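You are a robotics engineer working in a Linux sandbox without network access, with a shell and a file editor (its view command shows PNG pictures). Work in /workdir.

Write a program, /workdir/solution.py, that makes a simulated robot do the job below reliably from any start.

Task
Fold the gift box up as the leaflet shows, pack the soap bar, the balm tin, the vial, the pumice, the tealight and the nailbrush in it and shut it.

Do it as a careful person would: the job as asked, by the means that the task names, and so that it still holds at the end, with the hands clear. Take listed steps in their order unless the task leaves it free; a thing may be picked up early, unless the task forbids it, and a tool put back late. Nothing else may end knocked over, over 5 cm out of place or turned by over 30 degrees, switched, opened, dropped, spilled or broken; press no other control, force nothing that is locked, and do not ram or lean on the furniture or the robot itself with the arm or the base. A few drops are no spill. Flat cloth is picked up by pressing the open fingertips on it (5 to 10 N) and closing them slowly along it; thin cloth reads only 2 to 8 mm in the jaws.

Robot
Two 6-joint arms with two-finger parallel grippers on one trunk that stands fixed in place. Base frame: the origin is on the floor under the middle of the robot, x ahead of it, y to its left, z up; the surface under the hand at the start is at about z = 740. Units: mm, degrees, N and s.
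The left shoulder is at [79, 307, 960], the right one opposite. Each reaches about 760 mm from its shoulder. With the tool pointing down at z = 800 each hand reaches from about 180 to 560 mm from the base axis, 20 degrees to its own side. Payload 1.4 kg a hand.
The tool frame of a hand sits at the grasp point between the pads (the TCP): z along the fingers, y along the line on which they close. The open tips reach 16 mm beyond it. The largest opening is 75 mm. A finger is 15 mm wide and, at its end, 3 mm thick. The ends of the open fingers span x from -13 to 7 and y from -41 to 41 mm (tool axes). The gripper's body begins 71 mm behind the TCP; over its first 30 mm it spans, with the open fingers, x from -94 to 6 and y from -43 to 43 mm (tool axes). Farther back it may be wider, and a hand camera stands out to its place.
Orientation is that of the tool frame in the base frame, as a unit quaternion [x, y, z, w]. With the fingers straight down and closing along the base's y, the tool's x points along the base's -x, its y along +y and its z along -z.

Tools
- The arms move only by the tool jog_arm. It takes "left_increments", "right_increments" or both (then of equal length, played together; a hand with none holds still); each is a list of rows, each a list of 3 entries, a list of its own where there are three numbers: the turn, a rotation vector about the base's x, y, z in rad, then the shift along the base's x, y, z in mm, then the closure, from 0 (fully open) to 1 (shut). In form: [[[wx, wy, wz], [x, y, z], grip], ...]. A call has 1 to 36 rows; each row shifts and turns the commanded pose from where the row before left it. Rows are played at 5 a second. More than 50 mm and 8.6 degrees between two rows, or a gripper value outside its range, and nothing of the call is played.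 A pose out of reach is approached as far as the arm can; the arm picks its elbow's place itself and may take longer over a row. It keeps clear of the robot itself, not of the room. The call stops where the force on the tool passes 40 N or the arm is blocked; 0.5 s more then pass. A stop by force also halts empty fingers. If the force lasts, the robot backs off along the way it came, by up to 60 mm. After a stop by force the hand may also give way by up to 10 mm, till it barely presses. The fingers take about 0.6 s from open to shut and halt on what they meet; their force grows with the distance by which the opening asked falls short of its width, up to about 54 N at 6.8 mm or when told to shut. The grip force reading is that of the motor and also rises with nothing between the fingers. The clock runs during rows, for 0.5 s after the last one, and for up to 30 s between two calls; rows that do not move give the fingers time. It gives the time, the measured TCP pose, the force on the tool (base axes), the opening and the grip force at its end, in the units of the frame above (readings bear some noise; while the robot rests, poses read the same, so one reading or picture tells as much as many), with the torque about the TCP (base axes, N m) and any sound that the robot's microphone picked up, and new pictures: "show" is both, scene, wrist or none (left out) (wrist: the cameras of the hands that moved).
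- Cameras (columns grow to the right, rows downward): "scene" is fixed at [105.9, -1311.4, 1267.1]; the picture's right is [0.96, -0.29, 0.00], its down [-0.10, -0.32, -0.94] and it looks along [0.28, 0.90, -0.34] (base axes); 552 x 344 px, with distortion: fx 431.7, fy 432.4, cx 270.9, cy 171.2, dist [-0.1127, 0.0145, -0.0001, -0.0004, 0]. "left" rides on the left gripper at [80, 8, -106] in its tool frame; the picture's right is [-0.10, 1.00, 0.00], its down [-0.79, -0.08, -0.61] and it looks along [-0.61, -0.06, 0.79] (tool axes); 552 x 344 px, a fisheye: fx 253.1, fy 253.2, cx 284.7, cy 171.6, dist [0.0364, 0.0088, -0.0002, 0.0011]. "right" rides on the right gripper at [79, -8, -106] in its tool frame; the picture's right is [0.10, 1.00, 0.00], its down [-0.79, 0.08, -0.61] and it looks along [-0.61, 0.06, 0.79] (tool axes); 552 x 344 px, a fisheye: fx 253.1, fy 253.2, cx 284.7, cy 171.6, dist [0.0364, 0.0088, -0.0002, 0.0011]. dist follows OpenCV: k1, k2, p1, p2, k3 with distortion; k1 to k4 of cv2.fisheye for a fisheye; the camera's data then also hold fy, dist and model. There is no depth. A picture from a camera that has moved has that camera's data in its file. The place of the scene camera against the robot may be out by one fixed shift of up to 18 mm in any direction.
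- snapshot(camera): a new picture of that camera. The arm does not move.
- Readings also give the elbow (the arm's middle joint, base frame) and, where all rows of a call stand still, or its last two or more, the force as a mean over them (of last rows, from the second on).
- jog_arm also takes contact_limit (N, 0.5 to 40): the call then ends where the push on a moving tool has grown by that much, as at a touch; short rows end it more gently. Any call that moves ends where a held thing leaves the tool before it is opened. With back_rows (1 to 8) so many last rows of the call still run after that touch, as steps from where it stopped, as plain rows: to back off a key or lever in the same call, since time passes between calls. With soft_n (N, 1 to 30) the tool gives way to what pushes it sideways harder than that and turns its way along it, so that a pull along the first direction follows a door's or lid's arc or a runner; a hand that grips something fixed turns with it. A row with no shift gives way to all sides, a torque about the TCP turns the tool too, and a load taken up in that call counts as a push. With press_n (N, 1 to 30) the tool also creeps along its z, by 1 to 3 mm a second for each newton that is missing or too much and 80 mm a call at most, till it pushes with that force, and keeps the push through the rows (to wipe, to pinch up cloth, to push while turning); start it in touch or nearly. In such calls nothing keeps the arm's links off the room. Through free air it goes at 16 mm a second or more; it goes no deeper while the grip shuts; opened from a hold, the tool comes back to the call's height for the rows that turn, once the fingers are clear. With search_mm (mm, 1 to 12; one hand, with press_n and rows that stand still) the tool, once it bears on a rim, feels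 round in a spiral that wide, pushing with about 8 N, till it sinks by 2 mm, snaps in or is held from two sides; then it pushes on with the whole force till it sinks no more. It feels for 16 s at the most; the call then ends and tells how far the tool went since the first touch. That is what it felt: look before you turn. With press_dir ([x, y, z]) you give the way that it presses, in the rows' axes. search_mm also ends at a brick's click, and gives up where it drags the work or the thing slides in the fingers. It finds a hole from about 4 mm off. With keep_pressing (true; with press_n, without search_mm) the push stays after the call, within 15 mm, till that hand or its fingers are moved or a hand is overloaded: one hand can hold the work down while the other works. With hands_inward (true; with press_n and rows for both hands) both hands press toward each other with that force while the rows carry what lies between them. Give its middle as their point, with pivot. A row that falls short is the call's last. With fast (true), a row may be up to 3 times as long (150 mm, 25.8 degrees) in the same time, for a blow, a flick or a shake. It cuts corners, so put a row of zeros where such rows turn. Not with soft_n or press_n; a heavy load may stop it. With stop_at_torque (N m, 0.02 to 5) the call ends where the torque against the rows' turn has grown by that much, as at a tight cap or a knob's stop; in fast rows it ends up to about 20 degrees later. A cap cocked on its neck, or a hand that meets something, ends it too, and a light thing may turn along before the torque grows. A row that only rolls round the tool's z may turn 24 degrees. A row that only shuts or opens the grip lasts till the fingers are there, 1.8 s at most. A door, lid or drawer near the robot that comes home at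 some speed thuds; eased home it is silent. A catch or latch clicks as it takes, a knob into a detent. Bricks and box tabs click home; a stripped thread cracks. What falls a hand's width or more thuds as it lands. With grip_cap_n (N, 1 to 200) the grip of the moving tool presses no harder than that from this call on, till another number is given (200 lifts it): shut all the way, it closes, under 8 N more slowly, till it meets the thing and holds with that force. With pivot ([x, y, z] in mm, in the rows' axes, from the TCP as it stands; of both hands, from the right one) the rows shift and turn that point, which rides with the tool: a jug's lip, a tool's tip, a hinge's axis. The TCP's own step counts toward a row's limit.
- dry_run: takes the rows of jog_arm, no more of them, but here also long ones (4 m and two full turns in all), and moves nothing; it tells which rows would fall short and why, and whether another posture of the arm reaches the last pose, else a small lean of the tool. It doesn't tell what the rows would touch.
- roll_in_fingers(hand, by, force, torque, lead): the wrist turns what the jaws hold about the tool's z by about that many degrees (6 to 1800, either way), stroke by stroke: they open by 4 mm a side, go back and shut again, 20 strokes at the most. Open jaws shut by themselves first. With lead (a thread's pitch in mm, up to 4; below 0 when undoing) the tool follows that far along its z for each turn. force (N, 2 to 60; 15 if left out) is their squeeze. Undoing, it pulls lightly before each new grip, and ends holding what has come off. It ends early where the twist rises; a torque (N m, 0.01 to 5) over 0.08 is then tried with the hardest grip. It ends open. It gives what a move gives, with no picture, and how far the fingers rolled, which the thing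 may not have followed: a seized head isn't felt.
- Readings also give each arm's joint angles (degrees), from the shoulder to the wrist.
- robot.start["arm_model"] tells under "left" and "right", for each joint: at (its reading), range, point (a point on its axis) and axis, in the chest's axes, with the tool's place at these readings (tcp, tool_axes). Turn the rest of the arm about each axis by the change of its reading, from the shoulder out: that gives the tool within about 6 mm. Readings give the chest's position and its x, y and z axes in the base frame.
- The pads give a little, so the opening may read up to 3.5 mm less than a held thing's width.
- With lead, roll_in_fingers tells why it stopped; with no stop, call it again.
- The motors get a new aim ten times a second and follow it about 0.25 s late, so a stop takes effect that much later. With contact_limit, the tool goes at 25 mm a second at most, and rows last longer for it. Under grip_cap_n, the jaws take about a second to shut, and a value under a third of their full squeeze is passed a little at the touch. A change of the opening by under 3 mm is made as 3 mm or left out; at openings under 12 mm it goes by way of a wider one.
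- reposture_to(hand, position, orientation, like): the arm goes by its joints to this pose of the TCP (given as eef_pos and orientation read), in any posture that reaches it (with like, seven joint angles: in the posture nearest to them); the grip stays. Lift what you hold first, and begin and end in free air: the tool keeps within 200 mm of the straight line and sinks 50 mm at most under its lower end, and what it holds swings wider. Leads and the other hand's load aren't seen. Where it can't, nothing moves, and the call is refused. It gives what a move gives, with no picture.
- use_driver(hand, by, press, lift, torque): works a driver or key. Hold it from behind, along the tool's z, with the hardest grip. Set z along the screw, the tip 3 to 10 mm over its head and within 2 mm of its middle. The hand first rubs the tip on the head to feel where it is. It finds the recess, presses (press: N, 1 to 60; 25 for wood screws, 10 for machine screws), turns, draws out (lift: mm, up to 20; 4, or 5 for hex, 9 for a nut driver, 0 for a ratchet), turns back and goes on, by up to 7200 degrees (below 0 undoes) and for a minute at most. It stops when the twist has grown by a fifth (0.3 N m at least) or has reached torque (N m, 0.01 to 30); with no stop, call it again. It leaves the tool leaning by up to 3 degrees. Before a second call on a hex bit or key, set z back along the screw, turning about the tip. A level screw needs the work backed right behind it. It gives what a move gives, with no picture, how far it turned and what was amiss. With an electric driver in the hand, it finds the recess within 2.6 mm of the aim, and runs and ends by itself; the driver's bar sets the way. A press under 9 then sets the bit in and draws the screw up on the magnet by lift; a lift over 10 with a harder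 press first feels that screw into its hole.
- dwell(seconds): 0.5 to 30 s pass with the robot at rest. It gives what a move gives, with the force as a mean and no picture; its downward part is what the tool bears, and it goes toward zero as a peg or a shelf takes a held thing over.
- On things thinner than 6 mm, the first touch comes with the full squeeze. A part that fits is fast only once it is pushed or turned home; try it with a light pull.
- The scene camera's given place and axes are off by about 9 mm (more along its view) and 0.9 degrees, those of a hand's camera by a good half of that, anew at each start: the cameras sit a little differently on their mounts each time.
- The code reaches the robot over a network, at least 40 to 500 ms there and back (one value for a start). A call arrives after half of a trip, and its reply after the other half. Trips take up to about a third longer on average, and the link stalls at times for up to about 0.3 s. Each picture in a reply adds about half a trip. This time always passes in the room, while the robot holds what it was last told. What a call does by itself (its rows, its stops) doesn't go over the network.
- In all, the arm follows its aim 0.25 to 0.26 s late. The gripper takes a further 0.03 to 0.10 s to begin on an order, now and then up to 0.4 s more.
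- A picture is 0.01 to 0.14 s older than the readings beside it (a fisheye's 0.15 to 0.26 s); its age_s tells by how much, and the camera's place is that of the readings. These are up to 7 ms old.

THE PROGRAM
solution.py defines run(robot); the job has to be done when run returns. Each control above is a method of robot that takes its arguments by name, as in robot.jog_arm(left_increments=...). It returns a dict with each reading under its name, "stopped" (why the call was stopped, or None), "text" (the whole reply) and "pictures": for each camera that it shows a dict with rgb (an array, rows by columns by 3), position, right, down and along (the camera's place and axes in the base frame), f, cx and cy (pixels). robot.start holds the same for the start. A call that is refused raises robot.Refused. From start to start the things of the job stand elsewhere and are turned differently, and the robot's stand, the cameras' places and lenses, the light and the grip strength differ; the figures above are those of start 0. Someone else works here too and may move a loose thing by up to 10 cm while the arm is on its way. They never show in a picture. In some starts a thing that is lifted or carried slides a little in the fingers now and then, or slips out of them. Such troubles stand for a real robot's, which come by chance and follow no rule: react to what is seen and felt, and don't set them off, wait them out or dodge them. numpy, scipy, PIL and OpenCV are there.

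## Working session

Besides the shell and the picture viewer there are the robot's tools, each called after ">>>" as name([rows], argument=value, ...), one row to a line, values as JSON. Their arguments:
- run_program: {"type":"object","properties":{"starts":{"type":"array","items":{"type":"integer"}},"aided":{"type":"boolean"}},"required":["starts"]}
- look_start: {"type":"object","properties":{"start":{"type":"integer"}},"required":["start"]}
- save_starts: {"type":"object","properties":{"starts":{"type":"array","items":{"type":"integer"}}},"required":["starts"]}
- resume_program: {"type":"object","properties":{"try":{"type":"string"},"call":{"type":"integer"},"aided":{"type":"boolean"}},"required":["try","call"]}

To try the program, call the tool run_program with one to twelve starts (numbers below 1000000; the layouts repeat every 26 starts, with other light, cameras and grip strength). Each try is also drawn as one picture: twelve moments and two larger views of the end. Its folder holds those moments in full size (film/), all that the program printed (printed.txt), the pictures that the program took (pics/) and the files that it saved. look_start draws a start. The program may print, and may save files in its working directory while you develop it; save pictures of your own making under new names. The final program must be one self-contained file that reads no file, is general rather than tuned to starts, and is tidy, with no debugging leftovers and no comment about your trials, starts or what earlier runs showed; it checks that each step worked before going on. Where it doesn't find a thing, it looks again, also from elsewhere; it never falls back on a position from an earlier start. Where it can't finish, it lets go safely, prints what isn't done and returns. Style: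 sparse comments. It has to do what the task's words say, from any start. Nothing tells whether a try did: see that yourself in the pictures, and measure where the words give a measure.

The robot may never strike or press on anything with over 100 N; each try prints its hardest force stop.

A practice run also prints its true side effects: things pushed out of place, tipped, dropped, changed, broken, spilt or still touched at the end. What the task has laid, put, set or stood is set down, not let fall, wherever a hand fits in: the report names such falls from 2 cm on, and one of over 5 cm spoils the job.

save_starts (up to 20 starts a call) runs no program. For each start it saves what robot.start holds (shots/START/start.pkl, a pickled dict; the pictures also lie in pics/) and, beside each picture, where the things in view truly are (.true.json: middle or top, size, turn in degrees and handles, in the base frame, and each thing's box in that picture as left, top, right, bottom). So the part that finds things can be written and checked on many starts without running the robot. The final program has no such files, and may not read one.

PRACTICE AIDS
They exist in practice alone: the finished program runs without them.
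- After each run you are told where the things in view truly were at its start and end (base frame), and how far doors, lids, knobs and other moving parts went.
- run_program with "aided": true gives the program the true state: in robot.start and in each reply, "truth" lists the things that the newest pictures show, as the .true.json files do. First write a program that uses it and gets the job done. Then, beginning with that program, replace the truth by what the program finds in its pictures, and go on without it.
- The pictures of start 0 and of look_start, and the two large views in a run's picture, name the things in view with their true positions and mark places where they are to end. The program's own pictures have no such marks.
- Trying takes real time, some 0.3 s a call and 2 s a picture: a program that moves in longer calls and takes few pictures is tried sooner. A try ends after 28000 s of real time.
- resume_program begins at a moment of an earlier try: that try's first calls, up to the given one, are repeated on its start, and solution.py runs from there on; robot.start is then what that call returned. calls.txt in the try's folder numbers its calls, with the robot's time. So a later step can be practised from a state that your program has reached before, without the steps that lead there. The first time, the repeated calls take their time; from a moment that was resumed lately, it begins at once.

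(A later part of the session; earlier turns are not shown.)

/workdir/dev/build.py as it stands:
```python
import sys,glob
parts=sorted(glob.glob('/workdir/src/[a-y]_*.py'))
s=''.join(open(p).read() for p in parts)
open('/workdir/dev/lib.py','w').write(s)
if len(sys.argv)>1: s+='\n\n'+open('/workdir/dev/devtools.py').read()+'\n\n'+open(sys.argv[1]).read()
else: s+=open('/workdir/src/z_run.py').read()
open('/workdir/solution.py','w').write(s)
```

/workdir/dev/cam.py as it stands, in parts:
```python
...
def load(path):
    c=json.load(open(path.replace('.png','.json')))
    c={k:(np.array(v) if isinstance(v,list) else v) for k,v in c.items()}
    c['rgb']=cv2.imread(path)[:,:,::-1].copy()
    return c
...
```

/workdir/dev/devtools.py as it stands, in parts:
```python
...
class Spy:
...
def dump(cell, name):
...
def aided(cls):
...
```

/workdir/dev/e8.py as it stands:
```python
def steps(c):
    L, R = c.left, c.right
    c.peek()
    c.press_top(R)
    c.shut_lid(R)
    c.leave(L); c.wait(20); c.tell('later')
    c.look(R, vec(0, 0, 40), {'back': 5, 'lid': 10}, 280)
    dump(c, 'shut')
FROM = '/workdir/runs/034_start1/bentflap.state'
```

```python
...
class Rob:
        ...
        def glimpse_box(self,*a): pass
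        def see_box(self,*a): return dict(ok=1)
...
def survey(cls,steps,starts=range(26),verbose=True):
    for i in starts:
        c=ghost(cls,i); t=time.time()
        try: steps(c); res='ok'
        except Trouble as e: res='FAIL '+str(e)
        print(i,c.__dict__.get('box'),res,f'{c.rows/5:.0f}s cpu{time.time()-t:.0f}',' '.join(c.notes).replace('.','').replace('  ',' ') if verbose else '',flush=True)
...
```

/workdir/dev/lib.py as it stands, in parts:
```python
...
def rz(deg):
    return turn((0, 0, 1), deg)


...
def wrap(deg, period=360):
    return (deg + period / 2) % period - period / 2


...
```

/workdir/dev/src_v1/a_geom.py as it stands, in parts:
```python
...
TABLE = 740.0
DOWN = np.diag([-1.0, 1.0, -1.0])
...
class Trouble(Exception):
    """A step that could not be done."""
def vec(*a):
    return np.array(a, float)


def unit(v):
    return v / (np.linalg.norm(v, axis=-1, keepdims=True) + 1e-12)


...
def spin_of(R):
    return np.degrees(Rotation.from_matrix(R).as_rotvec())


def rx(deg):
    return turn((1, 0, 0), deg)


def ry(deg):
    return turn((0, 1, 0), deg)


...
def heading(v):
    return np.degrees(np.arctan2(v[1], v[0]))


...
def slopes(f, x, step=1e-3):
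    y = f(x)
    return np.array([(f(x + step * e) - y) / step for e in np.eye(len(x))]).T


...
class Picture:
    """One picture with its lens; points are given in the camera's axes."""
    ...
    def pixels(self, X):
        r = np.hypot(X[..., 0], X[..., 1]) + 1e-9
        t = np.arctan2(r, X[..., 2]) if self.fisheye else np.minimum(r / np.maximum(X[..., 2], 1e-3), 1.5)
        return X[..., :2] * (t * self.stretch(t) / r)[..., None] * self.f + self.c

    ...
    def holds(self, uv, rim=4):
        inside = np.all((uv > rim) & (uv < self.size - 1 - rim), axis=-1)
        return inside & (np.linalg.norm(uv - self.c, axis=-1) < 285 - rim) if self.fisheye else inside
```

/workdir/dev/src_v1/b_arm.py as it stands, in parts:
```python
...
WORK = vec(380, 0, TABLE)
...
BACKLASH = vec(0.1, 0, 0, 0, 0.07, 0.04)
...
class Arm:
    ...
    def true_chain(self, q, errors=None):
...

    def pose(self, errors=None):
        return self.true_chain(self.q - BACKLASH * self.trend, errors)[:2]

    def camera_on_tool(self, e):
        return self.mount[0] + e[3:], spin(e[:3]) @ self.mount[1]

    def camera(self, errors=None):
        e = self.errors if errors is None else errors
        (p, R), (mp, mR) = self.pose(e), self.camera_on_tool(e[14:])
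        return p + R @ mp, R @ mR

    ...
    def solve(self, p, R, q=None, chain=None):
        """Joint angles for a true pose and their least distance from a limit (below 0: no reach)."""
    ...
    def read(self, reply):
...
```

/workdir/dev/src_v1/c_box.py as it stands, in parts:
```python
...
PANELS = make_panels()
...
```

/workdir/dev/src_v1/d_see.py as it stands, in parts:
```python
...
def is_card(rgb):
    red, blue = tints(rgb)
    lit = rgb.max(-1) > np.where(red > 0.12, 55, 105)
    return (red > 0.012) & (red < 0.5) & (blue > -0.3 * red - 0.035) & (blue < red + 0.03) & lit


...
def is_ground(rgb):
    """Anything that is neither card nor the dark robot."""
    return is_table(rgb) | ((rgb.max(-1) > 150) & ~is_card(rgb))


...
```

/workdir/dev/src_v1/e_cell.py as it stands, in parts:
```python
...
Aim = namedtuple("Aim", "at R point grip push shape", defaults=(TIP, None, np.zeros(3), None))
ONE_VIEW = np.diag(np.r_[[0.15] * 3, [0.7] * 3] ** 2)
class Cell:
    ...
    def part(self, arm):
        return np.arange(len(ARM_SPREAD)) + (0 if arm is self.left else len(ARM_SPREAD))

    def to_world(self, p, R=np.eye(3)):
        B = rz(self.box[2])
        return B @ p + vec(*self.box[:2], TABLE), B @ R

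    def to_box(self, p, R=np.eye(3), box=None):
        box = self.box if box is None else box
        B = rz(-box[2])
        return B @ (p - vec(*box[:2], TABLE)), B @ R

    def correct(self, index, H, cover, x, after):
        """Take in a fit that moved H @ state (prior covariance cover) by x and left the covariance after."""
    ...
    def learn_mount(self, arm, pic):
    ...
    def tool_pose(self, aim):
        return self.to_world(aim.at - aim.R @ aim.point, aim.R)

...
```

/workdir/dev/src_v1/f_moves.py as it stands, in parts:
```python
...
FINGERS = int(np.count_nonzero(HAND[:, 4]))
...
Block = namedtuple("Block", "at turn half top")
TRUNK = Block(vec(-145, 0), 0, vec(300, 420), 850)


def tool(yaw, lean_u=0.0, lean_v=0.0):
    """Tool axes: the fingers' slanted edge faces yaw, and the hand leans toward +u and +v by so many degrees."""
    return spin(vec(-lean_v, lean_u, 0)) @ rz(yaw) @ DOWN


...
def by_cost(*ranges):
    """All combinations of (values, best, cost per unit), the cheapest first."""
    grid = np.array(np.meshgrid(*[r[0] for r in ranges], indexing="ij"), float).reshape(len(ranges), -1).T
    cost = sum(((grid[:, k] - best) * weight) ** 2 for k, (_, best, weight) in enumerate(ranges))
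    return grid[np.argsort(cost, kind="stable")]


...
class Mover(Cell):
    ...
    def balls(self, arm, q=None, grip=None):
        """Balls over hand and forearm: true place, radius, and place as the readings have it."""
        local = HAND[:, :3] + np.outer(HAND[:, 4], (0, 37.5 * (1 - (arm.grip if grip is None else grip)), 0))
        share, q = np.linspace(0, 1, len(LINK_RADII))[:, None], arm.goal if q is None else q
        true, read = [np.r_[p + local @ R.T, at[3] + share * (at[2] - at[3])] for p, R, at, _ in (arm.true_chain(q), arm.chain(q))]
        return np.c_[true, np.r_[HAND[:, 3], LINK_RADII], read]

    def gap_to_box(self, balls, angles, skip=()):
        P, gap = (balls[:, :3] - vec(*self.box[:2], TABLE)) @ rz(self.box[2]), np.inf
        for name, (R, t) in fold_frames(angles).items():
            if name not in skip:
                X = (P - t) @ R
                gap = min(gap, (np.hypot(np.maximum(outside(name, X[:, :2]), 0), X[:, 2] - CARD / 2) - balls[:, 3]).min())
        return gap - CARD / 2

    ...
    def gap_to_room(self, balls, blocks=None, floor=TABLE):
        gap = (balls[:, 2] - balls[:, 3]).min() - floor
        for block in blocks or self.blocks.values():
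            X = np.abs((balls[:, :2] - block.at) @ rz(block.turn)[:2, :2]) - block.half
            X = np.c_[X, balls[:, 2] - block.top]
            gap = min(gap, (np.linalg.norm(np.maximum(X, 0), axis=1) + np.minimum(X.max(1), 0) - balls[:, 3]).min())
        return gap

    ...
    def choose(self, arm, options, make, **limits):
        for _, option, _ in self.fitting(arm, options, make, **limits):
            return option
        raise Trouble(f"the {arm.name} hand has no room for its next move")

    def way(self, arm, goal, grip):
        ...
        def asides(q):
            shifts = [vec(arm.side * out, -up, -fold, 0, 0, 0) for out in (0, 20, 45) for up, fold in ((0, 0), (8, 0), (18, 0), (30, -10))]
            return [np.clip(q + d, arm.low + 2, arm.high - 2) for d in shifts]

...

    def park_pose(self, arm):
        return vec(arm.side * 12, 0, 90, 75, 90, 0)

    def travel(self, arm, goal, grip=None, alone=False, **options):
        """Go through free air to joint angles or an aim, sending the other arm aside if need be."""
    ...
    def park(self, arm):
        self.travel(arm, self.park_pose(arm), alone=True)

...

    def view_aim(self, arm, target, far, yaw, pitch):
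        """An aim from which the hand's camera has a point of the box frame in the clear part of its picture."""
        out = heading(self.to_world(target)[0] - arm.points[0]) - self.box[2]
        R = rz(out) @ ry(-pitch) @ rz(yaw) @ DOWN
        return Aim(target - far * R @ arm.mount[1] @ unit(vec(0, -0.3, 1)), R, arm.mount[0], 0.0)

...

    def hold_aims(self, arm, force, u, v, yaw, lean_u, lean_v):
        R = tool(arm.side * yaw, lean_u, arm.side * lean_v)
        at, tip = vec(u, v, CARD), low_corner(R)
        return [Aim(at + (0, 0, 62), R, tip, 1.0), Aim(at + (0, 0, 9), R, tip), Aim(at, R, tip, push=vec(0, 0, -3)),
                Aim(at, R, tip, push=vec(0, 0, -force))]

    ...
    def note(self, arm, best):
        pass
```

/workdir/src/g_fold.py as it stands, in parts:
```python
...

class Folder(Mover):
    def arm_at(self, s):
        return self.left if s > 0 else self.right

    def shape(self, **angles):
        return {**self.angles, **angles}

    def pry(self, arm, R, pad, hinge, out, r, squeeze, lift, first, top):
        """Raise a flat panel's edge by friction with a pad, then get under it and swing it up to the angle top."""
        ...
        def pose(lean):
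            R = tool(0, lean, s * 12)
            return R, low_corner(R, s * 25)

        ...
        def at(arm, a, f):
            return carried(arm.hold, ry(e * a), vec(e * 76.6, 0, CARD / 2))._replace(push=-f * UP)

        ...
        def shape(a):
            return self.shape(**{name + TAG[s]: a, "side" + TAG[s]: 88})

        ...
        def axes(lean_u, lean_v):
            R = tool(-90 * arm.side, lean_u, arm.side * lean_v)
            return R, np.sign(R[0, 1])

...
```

```bash
cd /workdir/dev; python - <<'EOF'
import pickle,numpy as np
np.set_printoptions(precision=0,suppress=True,linewidth=200)
L=pickle.load(open('layouts.pkl','rb'))
from lib import *
for i in range(26):
    l=L[i]; b=l['box']
    loc=lambda p:(rz(-b[2])[:2,:2]@(p[:2]-b[:2]))
    print(i,b,*[(loc(x),round(wrap(x[2]-b[2],180))) for x in l['boards']], [k for k in l if k not in('box','boards','items')])
print(L[0]['items'])
EOF
ls ../shots/0 ../shots/0/pics; python -c "
import json;d=json.load(open('/workdir/shots/0/pics/'+sorted(__import__('os').listdir('/workdir/shots/0/pics'))[-1]));print(json.dumps(d)[:1500])"
```

```text
0 [ 391. -101.   -1.] (array([160., 262.]), -7) (array([  96., -373.]), 59) []
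1 [362. -56.  -7.] (array([ 51., 231.]), -3) (array([  94., -314.]), -16) []
2 [376. -50. -12.] (array([-10., 320.]), 62) (array([ 129., -303.]), 6) []
3 [342.  39.  22.] (array([246., 216.]), -25) (array([  25., -326.]), -30) []
4 [337.  56.  17.] (array([189., 241.]), -9) (array([  51., -367.]), 28) []
5 [379. -36. -32.] (array([-76., 300.]), 68) (array([ 235., -256.]), 9) []
6 [379.   0. -10.] (array([118., 352.]), 34) (array([ 185., -226.]), -4) []
7 [330.  44. -22.] (array([ 26., 306.]), 56) (array([ 260., -272.]), 1) []
8 [ 401. -133.   16.] (array([102., 346.]), 86) (array([  12., -308.]), 59) []
9 [ 317. -169.   -9.] (array([ 72., 327.]), -12) (array([ 165., -275.]), 24) []
10 [361. -64.  -2.] (array([ 79., 238.]), 0) (array([  76., -366.]), 18) []
11 [430. -66. -15.] (array([-42., 248.]), 16) (array([ 179., -311.]), 57) []
12 [364. -45.  11.] (array([ 93., 299.]), 29) (array([  73., -335.]), 2) []
13 [460.  27.  29.] (array([264., 207.]), -23) (array([ -49., -347.]), 7) []
14 [428. -20.   5.] (array([124., 326.]), 62) (array([   3., -261.]), 20) []
15 [404. -22.   3.] (array([109., 292.]), 88) (array([ -17., -359.]), -45) []
16 [340. -57.  -4.] (array([ 80., 332.]), -40) (array([ 157., -252.]), 16) []
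17 [390.  77.   4.] (array([114., 268.]), 26) (array([  17., -343.]), 37) []
18 [ 337. -144.    2.] (array([ 73., 348.]), -16) (array([ 142., -260.]), 28) []
19 [340.  47.   3.] (array([ 95., 269.]), 7) (array([ 106., -384.]), -88) []
20 [ 378. -129.    1.] (array([ 80., 324.]), 12) (array([ 121., -299.]), -45) []
21 [390. -24.  14.] (array([243., 284.]), 7) (array([  80., -303.]), -3) []
22 [389. -46.  16.] (array([243., 253.]), -46) (array([ -29., -330.]), -54) []
23 [365.  58. -14.] (array([-25., 310.]), -39) (array([ 187., -296.]), -79) []
24 [ 333. -167.  -13.] (array([ 83., 367.]), 33) (array([ 194., -272.]), -33) []
25 [362. -16.  17.] (array([252., 240.]), -42) (array([  53., -309.]), -20) []
{'soap bar': array([638., 149.,  87.]), 'balm tin': array([553., 159.,  73.]), 'vial': array([469., 170.,  80.]), 'pumice': array([ 527., -402.,  -39.]), 'tealight': array([ 483., -475.,  -31.]), 'nailbrush': array([ 439., -548.,  -25.])}
../shots/0:
pics
start.pkl

../shots/0/pics:
000_left.json
000_left.png
000_left.true.json
000_right.json
000_right.png
000_right.true.json
000_scene.json
000_scene.png
000_scene.true.json
{"time_s": 0.0, "things": [{"name": "gift box", "centre": [391.0, -101.0, 741.0], "size": [213.0, 153.0, 3.0], "yaw": -90.0, "tilt": 0, "foot_top_z": [740.0, 743.0], "box": [213, 175, 276, 206]}, {"name": "soap bar", "centre": [638.0, 149.0, 757.0], "size": [55.0, 36.0, 19.0], "yaw": 87.0, "tilt": 0, "foot_top_z": [748.0, 767.0], "box": [284, 149, 298, 159]}, {"name": "gift box inside", "top": [393.0, -101.0, 743.0], "size": [186.0, 116.0], "yaw": -90.0}, {"name": "balm tin", "centre": [553.0, 159.0, 757.0], "size": [41.0, 41.0, 18.0], "yaw": 73.0, "tilt": 0, "foot_top_z": [748.0, 766.0], "box": [263, 151, 274, 159]}, {"name": "vial", "centre": [469.0, 170.0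, 757.0], "size": [61.0, 30.0, 18.0], "yaw": 80.0, "tilt": 0, "foot_top_z": [748.0, 766.0], "box": [242, 152, 250, 161]}, {"name": "pumice", "centre": [527.0, -402.0, 757.0], "size": [56.0, 36.0, 19.0], "yaw": -39.0, "tilt": 0, "foot_top_z": [748.0, 767.0], "box": [310, 214, 334, 227]}, {"name": "tealight", "centre": [483.0, -475.0, 756.0], "size": [38.0, 38.0, 16.0], "yaw": -31.0, "tilt": 0, "foot_top_z": [748.0, 764.0], "box": [309, 230, 325, 243]}, {"name": "nailbrush", "centre": [439.0, -548.0, 757.0], "size": [62.0, 28.0, 19.0], "yaw": -25.0, "tilt": 0, "foot_top_z": [748.0, 767.0], "box": [296, 246, 325, 261]}, {"name": "gift box right front ear", "centre": [288.0, -231.0, 741.0], "handles": [[265.0, -226.0, 741.0]], "moves": "turns", "axis": [0.01, 1.0, 0.0], "pivot": [317.0, -232.0, 741.0], "now": -0.0, "shut_open"
```

```bash
cd /workdir; cat dev/t9.py; grep -n "see_box\|view" dev/e1.py | head; python - <<'EOF'
import sys; sys.path.insert(0,'dev')
import cv2,numpy as np
ims=[cv2.imread(f'shots/{i}/pics/000_scene.png') for i in (0,5,8,13)]
cv2.imwrite('tmp/m.png',np.vstack([np.hstack(ims[:2]),np.hstack(ims[2:])]))
EOF
```

```text
exec(open('/workdir/dev/lib.py').read()); exec(open('/workdir/dev/devtools.py').read())
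s=pickle.load(open('shots/1/start.pkl','rb')); log=pickle.load(open('runs/006_start1/log.pkl','rb'))
class Rb: start=s
cell=Cell(Rb); cell.box=vec(362,-56,-7)
np.set_printoptions(precision=2)
for a in cell.arms.values(): print(cell.learn_mount(a,Picture(s['pictures'][a.name])),a.errors[14:])
for kw,r in log:
    cell.take(r)
    for h,c in r.get('pictures',{}).items():
        a=cell.arms[h]; t0=time.time(); p0,R0=cell.to_box(*a.pose())
        f=cell.see_box(a,Picture(c)); g=cell.last_fit
        e,A,_=g['state']; mp,mR=a.camera_on_tool(a.errors[14:]); Rt=A@mR.T; pt=e-Rt@mp
        print(h[0],f is not None,g['count'],'%.2f'%g['share'],'tip err',pt-p0,spin_of(Rt@R0.T),'%.2fs'%(time.time()-t0))
print(cell.box,cell.left.errors,cell.right.errors,sep='\n')
pickle.dump((cell.box,cell.left.errors,cell.right.errors,cell.cover),open('dev/cal1.pkl','wb'))
```

View /workdir/tmp/m.png

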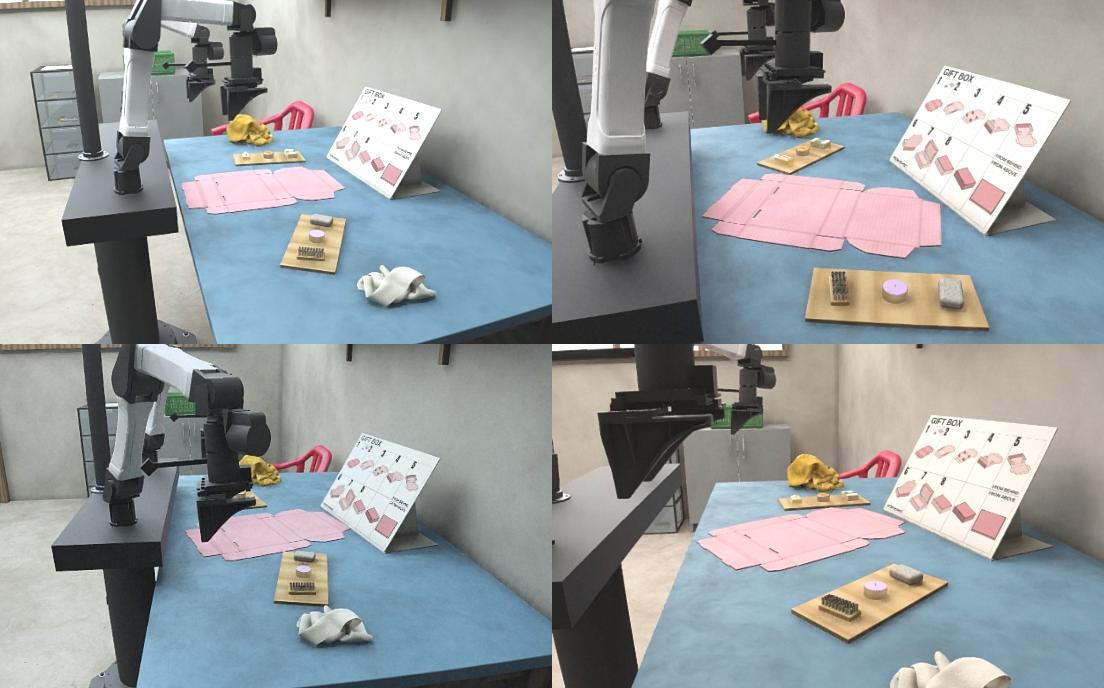

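```bash
cd /workdir; git mv 2>/dev/null; mv src/g_fold.py src/h_fold.py; sed -i 's/^class Folder(Mover)/class Folder(Looker)/' src/h_fold.py
python - <<'EOF'
p='/workdir/src/f_moves.py'; s=open(p).read()
a=s.index("    def view_aim("); b=s.index("    def hold_aims(")
s=s[:a]+s[b:]
open(p,'w').write(s)
EOF
cat > src/g_look.py <<'EOF'


# ---------------------------------------------------------------- looking

# The table as a grid of cells: rows along x, columns along y.
CELL = 4.0
GRID = np.stack(np.meshgrid(np.arange(0, 1000, CELL), np.arange(-760, 760, CELL), indexing="ij"), -1)
# A hand picture with the joint angles that it was taken at.
Shot = namedtuple("Shot", "arm q pic")


def from_above(pic, camera, xy, z):
    """A picture's colours at places on a level plane, and which of them it shows from steeply enough."""
    d = np.concatenate([xy, np.full(xy.shape[:-1] + (1,), z)], -1) - camera[0]
    uv = pic.pixels(d @ camera[1])
    rgb = cv2.remap(cv2.GaussianBlur(pic.rgb, (0, 0), 0.7), *uv.astype(np.float32).transpose(2, 0, 1), cv2.INTER_LINEAR)
    return rgb, pic.holds(uv) & (uv[..., 1] < 245) & (unit(d)[..., 2] < -0.42)


def stamp(outlines, yaw, size):
    """Outlines turned by yaw and drawn as grid cells round the middle of a square."""
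    mask = np.zeros((2 * size + 1,) * 2, np.uint8)
    for outline in outlines:
        cv2.fillPoly(mask, [np.rint(16 * ((outline @ rz(yaw)[:2, :2].T)[:, ::-1] / CELL + size)).astype(np.int32)], 1, shift=4)
    return mask


def best_match(votes, outlines, yaws):
    """Where outlines lie on cells that vote for them, with a rim of cells against: (share of agreement, place and yaw)."""
    size, found = int(max(np.linalg.norm(o, axis=1).max() for o in outlines) / CELL) + 8, []
    for yaw in yaws:
        mask = stamp(outlines, yaw, size)
        kernel = 2.0 * mask - cv2.dilate(mask, np.ones((13, 13)))
        score = cv2.filter2D(votes.astype(np.float32), -1, kernel, borderType=cv2.BORDER_CONSTANT) / np.abs(kernel).sum()
        found.append((score.max(), vec(*GRID[np.unravel_index(score.argmax(), score.shape)], yaw)))
    return max(found, key=lambda f: f[0])


class Looker(Mover):
    """Finds things with the hands' cameras."""

    def __init__(self, robot):
        super().__init__(robot)
        self.shots = []

    def photograph(self, arm, goal=None):
        if goal is not None:
            self.travel(arm, goal, 0.0, rest=2)
        pic = Picture(self.robot.snapshot(camera=arm.name)["pictures"][arm.name])
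        self.shots.append(Shot(arm, arm.q - BACKLASH * arm.trend, pic))
        return pic

    def votes(self, shots, judge, z=TABLE):
        """The mean over the pictures of what judge says of each cell's colour; 0 is no opinion."""
        total, count = 0.0, 1e-6
        for arm, q, pic in shots:
            rgb, shown = from_above(pic, arm.camera(q=q), GRID, z)
            vote = judge(rgb) * shown
            total, count = total + vote, count + np.abs(vote)
        return total / count

    def view_aim(self, arm, target, far, yaw, pitch, lean=0.0):
        """An aim from which the hand's camera has a point of the box frame in the clear part of its picture."""
        out = heading(self.to_world(target)[0] - arm.points[0]) - self.box[2]
        R = rz(out) @ ry(-pitch) @ rx(-arm.side * lean) @ rz(yaw) @ DOWN
        return Aim(target - far * R @ arm.mount[1] @ unit(vec(0, -0.3, 1)), R, arm.mount[0], 0.0)

    def view(self, arm, target, far, yaw, pitch, lean=0, shun=()):
        """The possible view that is nearest to the one asked for, and its yaw."""
        def aims(far, yaw, pitch):
            if any(abs(yaw - y) < 40 for y in shun):
                return []
            aim = self.view_aim(arm, target, far, yaw, pitch, lean)
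            fingers = self.balls(arm, arm.solve(*self.tool_pose(aim))[0], 0.0)[:FINGERS]
            return [aim] if min(self.gap_to_box(fingers, self.angles), self.gap_to_room(fingers)) > 35 else []

        other = self.other(arm)
        views = by_cost((far + vec(-60, 0, 60), far, 0.3), (range(-105, 106, 35), yaw, 0.4), (range(-15, 46, 15), pitch, 1))
        view = self.choose(arm, views, aims, enough=20, avoid=self.balls(other) if other.exit else None)
        return aims(*view)[0], view[1]

    def find_blank(self):
        """Look over the table till the flat blank is seen."""
        self.box = vec(WORK[0], WORK[1], 0)
        for inward, lift, pitch in ((38, 10, 0), (15, 0, 10), (55, 0, 20)):
            for arm in self.arms.values():
                self.learn_mount(arm, self.photograph(arm, vec(arm.side * inward, lift, 85, 95 - lift - pitch, 90, 0)))
                self.photograph(arm, vec(arm.side * (inward - 45), lift, 85, 90 - lift - pitch, 90, 0))
            votes = self.votes(self.shots, lambda rgb: is_card(rgb) - 1.0 * is_ground(rgb))
            share, box = best_match(votes, [panel[3] for panel in PANELS.values()], range(-90, 91, 5))
            self.note(self.left, (100 * share, box, None))
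            if share > 0.5:
                self.box = box
                return
        raise Trouble("the flat box is not to be seen")

    def calibrate(self):
        """Learn each arm's errors from views of the flat blank."""
        for arm in self.arms.values():
            s, good = arm.side, 0
            for u, far, yaw, pitch, lean in ((60, 340, -70 * s, 0, 0), (20, 260, -35 * s, 15, 30), (130, 280, 0, 20, 0), (0, 260, 70 * s, 0, 0)):
                pic = self.photograph(arm, self.view(arm, vec(u, 0, 0), far, yaw, pitch, lean)[0])
                self.learn_mount(arm, pic)
                good += self.see_blank(arm, pic) is not None
                self.saw(arm, pic, {})
            if good < 3:
                raise Trouble(f"the {arm.name} hand's camera does not make out the flat box")

    def see_blank(self, arm, pic):
        fit = self.see_box(arm, pic)
        if fit is None:
            self.glimpse_box(arm, pic, {}, 40, 10)
            fit = self.see_box(arm, pic)
        return fit

    def look(self, arm, target, loose, far=330, mm=10, deg=4):
        """Find the box's place and its loose creases (name: spread), from another side if need be."""
        before, tried = (self.box, self.angles, self.cover.copy()), []
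        for _ in range(3):
            aim, yaw = self.view(arm, target, far, -35 * arm.side, 0, shun=tried)
            pic = self.photograph(arm, aim)
            tried.append(yaw)
            self.glimpse_box(arm, pic, loose, mm, deg)
            fit = self.see_box(arm, pic, {name: 4 for name in loose})
            self.saw(arm, pic, loose)
            if fit:
                return fit
            self.box, self.angles, self.cover = before[0], before[1], before[2].copy()
        raise Trouble("the box does not look as it should")

    def saw(self, *a):
        pass
EOF
python - <<'EOF'
p='/workdir/src/b_arm.py'; s=open(p).read()
s=s.replace('''    def pose(self, errors=None):
        return self.true_chain(self.q - BACKLASH * self.trend, errors)[:2]
''','''    def pose(self, errors=None, q=None):
        return self.true_chain(self.q - BACKLASH * self.trend if q is None else q, errors)[:2]
''').replace('''    def camera(self, errors=None):
        e = self.errors if errors is None else errors
        (p, R), (mp, mR) = self.pose(e), self.camera_on_tool(e[14:])''','''    def camera(self, errors=None, q=None):
        e = self.errors if errors is None else errors
        (p, R), (mp, mR) = self.pose(e, q), self.camera_on_tool(e[14:])''')
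open(p,'w').write(s)
EOF
python dev/build.py dev/e8.py; cd dev; cat > t12.py <<'EOF'
from ghost import *
refs=[vec(40,50,80,50,90,0),vec(40,45,110,25,90,-90),vec(30,45,110,25,90,90),vec(20,45,90,20,50,0),vec(45,45,50,40,90,0),vec(0,60,50,30,90,0)]
def steps(c):
    def photo(arm,goal=None):
        c.travel(arm,goal,0.0); c.notes=c.notes+[str(arm.goal)]
    def see(arm,pic):
        index = np.r_[c.part(arm), -3, -2, -1]; x0=np.r_[arm.errors,c.box]; eye,axes=c.to_box(*arm.camera())
        def view(x):
            e, A = c.to_box(*arm.camera(x[:-3]), x[-3:]); return np.r_[spin_of(A @ axes.T), e - eye]
        H=slopes(view,x0); cover=H@c.cover[np.ix_(index,index)]@H.T+ONE_VIEW
        c.correct(index,H,cover,np.zeros(6),np.linalg.inv(np.linalg.inv(cover)+np.diag(np.r_[[.08]*3,[.5]*3]**-2)))
        return 1
    def mount(arm,pic):
        i=c.part(arm)[14:]; cv=c.cover[np.ix_(i,i)]; K=cv@np.linalg.inv(cv+np.diag([.25]*3+[.7]*3)**2); c.correct(i,np.eye(6),cv,np.zeros(6),cv-K@cv)
    c.photograph=photo; c.see_blank=see; c.learn_mount=mount
    c.calibrate(); out=[]
    for arm in c.arms.values():
        index = np.r_[c.part(arm), -3, -2, -1]; x0=np.r_[arm.errors,c.box]
        for q in refs:
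            q=q*(arm.side,1,1,1,1,1)
            if arm.side<0: q[4]=180-q[4]
            H=slopes(lambda x:c.to_box(*arm.pose(x[:-3],q),x[-3:])[0],x0)
            out.append(np.sqrt(np.trace(H@c.cover[np.ix_(index,index)]@H.T)))
    c.notes=[' '.join(f'{10*o:.0f}' for o in out)]+(c.notes if V else [])
V=1; survey(Folder,steps,[1]); V=0
survey(Folder,steps,[0,5,9,13,17,24,3,7])
EOF
python t12.py
```

```text
1 [362. -56.  -7.] ok 24s cpu1 16 29 30 22 16 39 51 55 48 44 62 32 [ 45 29 78 58 90 -70] [ 31 46 73 57 57 -55] [41 56 44 66 90 -0] [46 51 55 74 90 66] [ 33 11 102 52 90 -70] [ 16 30 99 49 57 -59] [28 33 84 49 90 -0] [35 31 89 60 90 66]
0 [ 391. -101.   -1.] ok 24s cpu1 15 28 29 21 16 39 46 50 44 39 57 28
5 [379. -36. -32.] ok 27s cpu1 14 25 25 19 17 35 50 56 49 44 62 31
9 [ 317. -169.   -9.] ok 24s cpu1 19 30 34 27 17 49 44 43 38 37 56 33
13 [460.  27.  29.] ok 24s cpu1 22 35 32 21 22 26 57 64 55 52 69 31
17 [390.  77.   4.] ok 26s cpu1 19 29 26 18 26 29 60 66 57 55 74 36
24 [ 333. -167.  -13.] ok 24s cpu1 19 30 33 28 16 51 43 43 38 36 56 32
3 [342.  39.  22.] ok 23s cpu1 17 23 22 18 21 38 60 65 57 55 74 40
7 [330.  44. -22.] ok 26s cpu1 16 25 24 19 23 37 60 66 58 54 73 39
```

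```bash
cd /workdir; python - <<'EOF'
p='/workdir/src/f_moves.py'; s=open(p).read()
s=s.replace("vec(arm.side * out, -up, -fold, 0, 0, 0)","vec(-out, -up, -fold, 0, 0, 0)")
s=s.replace('''    def park_pose(self, arm):
        return vec(arm.side * 12, 0, 90, 75, 90, 0)

''','').replace("self.travel(arm, self.park_pose(arm), alone=True)","self.travel(arm, PARKED, alone=True)")
s=s.replace("TRUNK = Block(vec(-145, 0), 0, vec(300, 420), 850)\n","TRUNK = Block(vec(-145, 0), 0, vec(300, 420), 850)\nPARKED = vec(-12, 0, 90, 75, 90, 0)\n")
open(p,'w').write(s)
p='/workdir/src/g_look.py'; s=open(p).read()
s=s.replace("vec(arm.side * inward, lift","vec(inward, lift").replace("vec(arm.side * (inward - 45), lift","vec(inward - 45, lift")
open(p,'w').write(s)
p='/workdir/dev/t12.py'; s=open(p).read()
s=s.replace("""        for q in refs:
            q=q*(arm.side,1,1,1,1,1)
            if arm.side<0: q[4]=180-q[4]
""","""        s=arm.side
        for at,R in (((0,s*156,0),tool(0,-10,s*12)),((0,s*106,20),tool(0,-10,0)),((100,s*106,30),tool(-s*90,0,0)),((-150,s*20,20),tool(-s*90,-10,0)),((205,s*126,40),tool(0,0,s*45)),((200,0,150),tool(0,-30,0))):
            q=arm.solve(*c.tool_pose(Aim(vec(*at),R)))[0]
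""")
open(p,'w').write(s)
EOF
python dev/build.py dev/e8.py; cd dev; python t12.py
```

```text
1 [362. -56.  -7.] ok 26s cpu2 26 19 15 31 30 22 26 19 15 33 31 18 [ 45 29 78 58 90 -70] [ 31 46 73 57 57 -55] [41 56 44 66 90 -0] [46 51 55 74 90 66] [ 33 11 102 52 90 -70] [ 16 30 99 49 57 -59] [28 33 84 49 90 -0] [35 31 89 60 90 66]
0 [ 391. -101.   -1.] ok 25s cpu2 22 15 22 26 29 22 24 18 15 33 34 19
5 [379. -36. -32.] ok 27s cpu2 19 15 24 27 27 25 30 21 16 31 33 17
9 [ 317. -169.   -9.] ok 26s cpu2 23 15 19 26 27 19 24 17 15 38 35 15
13 [460.  27.  29.] ok 25s cpu2 31 22 15 30 30 24 19 14 22 26 25 21
17 [390.  77.   4.] ok 25s cpu1 25 19 15 33 34 19 22 15 20 27 28 21
24 [ 333. -167.  -13.] ok 25s cpu1 21 14 23 26 31 21 24 17 15 38 35 15
3 [342.  39.  22.] ok 24s cpu1 24 18 14 33 33 16 23 18 15 32 29 24
7 [330.  44. -22.] ok 26s cpu1 23 17 15 33 33 19 31 22 16 30 34 18
```

```bash
cd /workdir; python - <<'EOF'
p='/workdir/src/g_look.py'; s=open(p).read()
s=s.replace("""            s, good = arm.side, 0
            for u, far, yaw, pitch, lean in ((60, 340, -70 * s, 0, 0), (20, 260, -35 * s, 15, 30), (130, 280, 0, 20, 0), (0, 260, 70 * s, 0, 0)):
                pic = self.photograph(arm, self.view(arm, vec(u, 0, 0), far, yaw, pitch, lean)[0])
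""","""            s, good = arm.side, 0
            for u, v, far, yaw, pitch, lean in BLANK_VIEWS:
                pic = self.photograph(arm, self.view(arm, vec(u, s * v, 0), far, s * yaw, pitch, lean)[0])
""").replace("if good < 3:","if good < 4:")
s=s.replace("""Shot = namedtuple("Shot", "arm q pic")
""","""Shot = namedtuple("Shot", "arm q pic")
# Views of the blank in postures like those of the work: target u and v, distance, yaw, pitch and sideways lean.
BLANK_VIEWS = ((60, 0, 340, -70, 0, 0), (-110, -30, 220, -105, 0, 0), (0, 60, 220, -35, 0, 35),
               (200, 0, 240, 0, 30, 0), (170, 60, 220, 35, 15, 35), (0, 60, 220, 105, 0, 0))
""")
open(p,'w').write(s)
EOF
python dev/build.py dev/e8.py; cd dev; python t12.py
```

```text
1 [362. -56.  -7.] ok 39s cpu2 19 13 9 20 16 21 16 12 8 16 12 12 [ 45 29 78 58 90 -70] [ 66  34  80  66  90 -102] [ 28 60 54 77 56 -54] [37 54 60 36 90 -0] [10 57 61 50 46 7] [38 38 86 56 90 99] [ 33 11 102 52 90 -70] [ 62 40 85 70 88 -99] [ 13 42 88 63 57 -57] [24 35 94 21 90 -0] [-1 65 51 64 52 10] [ 25 22 111 47 90 98]
0 [ 391. -101.   -1.] ok 40s cpu3 16 11 14 14 15 15 14 11 8 16 14 13
5 [379. -36. -32.] ok 40s cpu2 12 10 13 17 13 16 17 11 8 14 15 12
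9 [ 317. -169.   -9.] ok 40s cpu3 13 9 14 14 14 14 13 11 8 18 13 11
13 [460.  27.  29.] ok 38s cpu3 18 12 8 14 13 19 9 8 14 15 14 15
17 [390.  77.   4.] ok 38s cpu2 15 11 8 15 14 13 18 12 14 16 14 17
24 [ 333. -167.  -13.] ok 40s cpu3 11 8 13 13 14 14 13 10 8 16 12 10
3 [342.  39.  22.] ok 38s cpu2 15 11 8 14 13 10 16 12 9 21 16 21
7 [330.  44. -22.] ok 38s cpu2 14 11 9 19 15 13 18 12 9 15 16 13
```

```bash
cd /workdir; cat > dev/e10.py <<'EOF'
def run(robot):
    c = aided(Folder)(Spy(robot)); c.reply = robot.start
    LAY = pickle.load(open('/workdir/dev/layouts.pkl', 'rb'))
    c.blocks['low'] = Block(vec(500, 0), 0, vec(900, 900), 765)
    sm = c.saw
    def saw(arm, pic, loose):
        f = c.last_fit; print(f"{arm.name[0]}{f['count']}/{f['share']:.2f}/{np.linalg.norm(f['x'][3:]):.0f}" if f else 'none', end=' ')
    c.saw = saw
    try:
        c.find_blank(); c.calibrate()
        k = min(LAY, key=lambda k: np.abs(LAY[k]['box'] - c.box).sum()); L = LAY[k]
        print('\nlayout', k, c.box, c.box - L['box'], c.left.errors[:6], c.right.errors[:6])
        n0 = len(c.shots)
        for j, (n, it) in enumerate(L['items'].items()):
            arm = c.left if it[1] > -60 else c.right
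            at = c.to_box(vec(*it[:2], 757) + np.r_[(c.box - L['box'])[:2], 0])[0]
            try: c.photograph(arm, c.view(arm, at, 230, (0, 70, -70)[j % 3], 0)[0])
            except Trouble as e: print(n, e)
    except Trouble as e: print('TROUBLE', e)
    pickle.dump(dict(shots=[(s.arm.name, s.q, {**s.pic.__dict__, 'rgb': s.pic.rgb.astype(np.uint8)}) for s in c.shots], errors={h: a.errors for h, a in c.arms.items()}, box=c.box, start={k: v for k, v in robot.start.items() if k != 'pictures'}), open('survey.pkl', 'wb'))
EOF
python dev/build.py dev/e10.py
```

```text
(no output)
```

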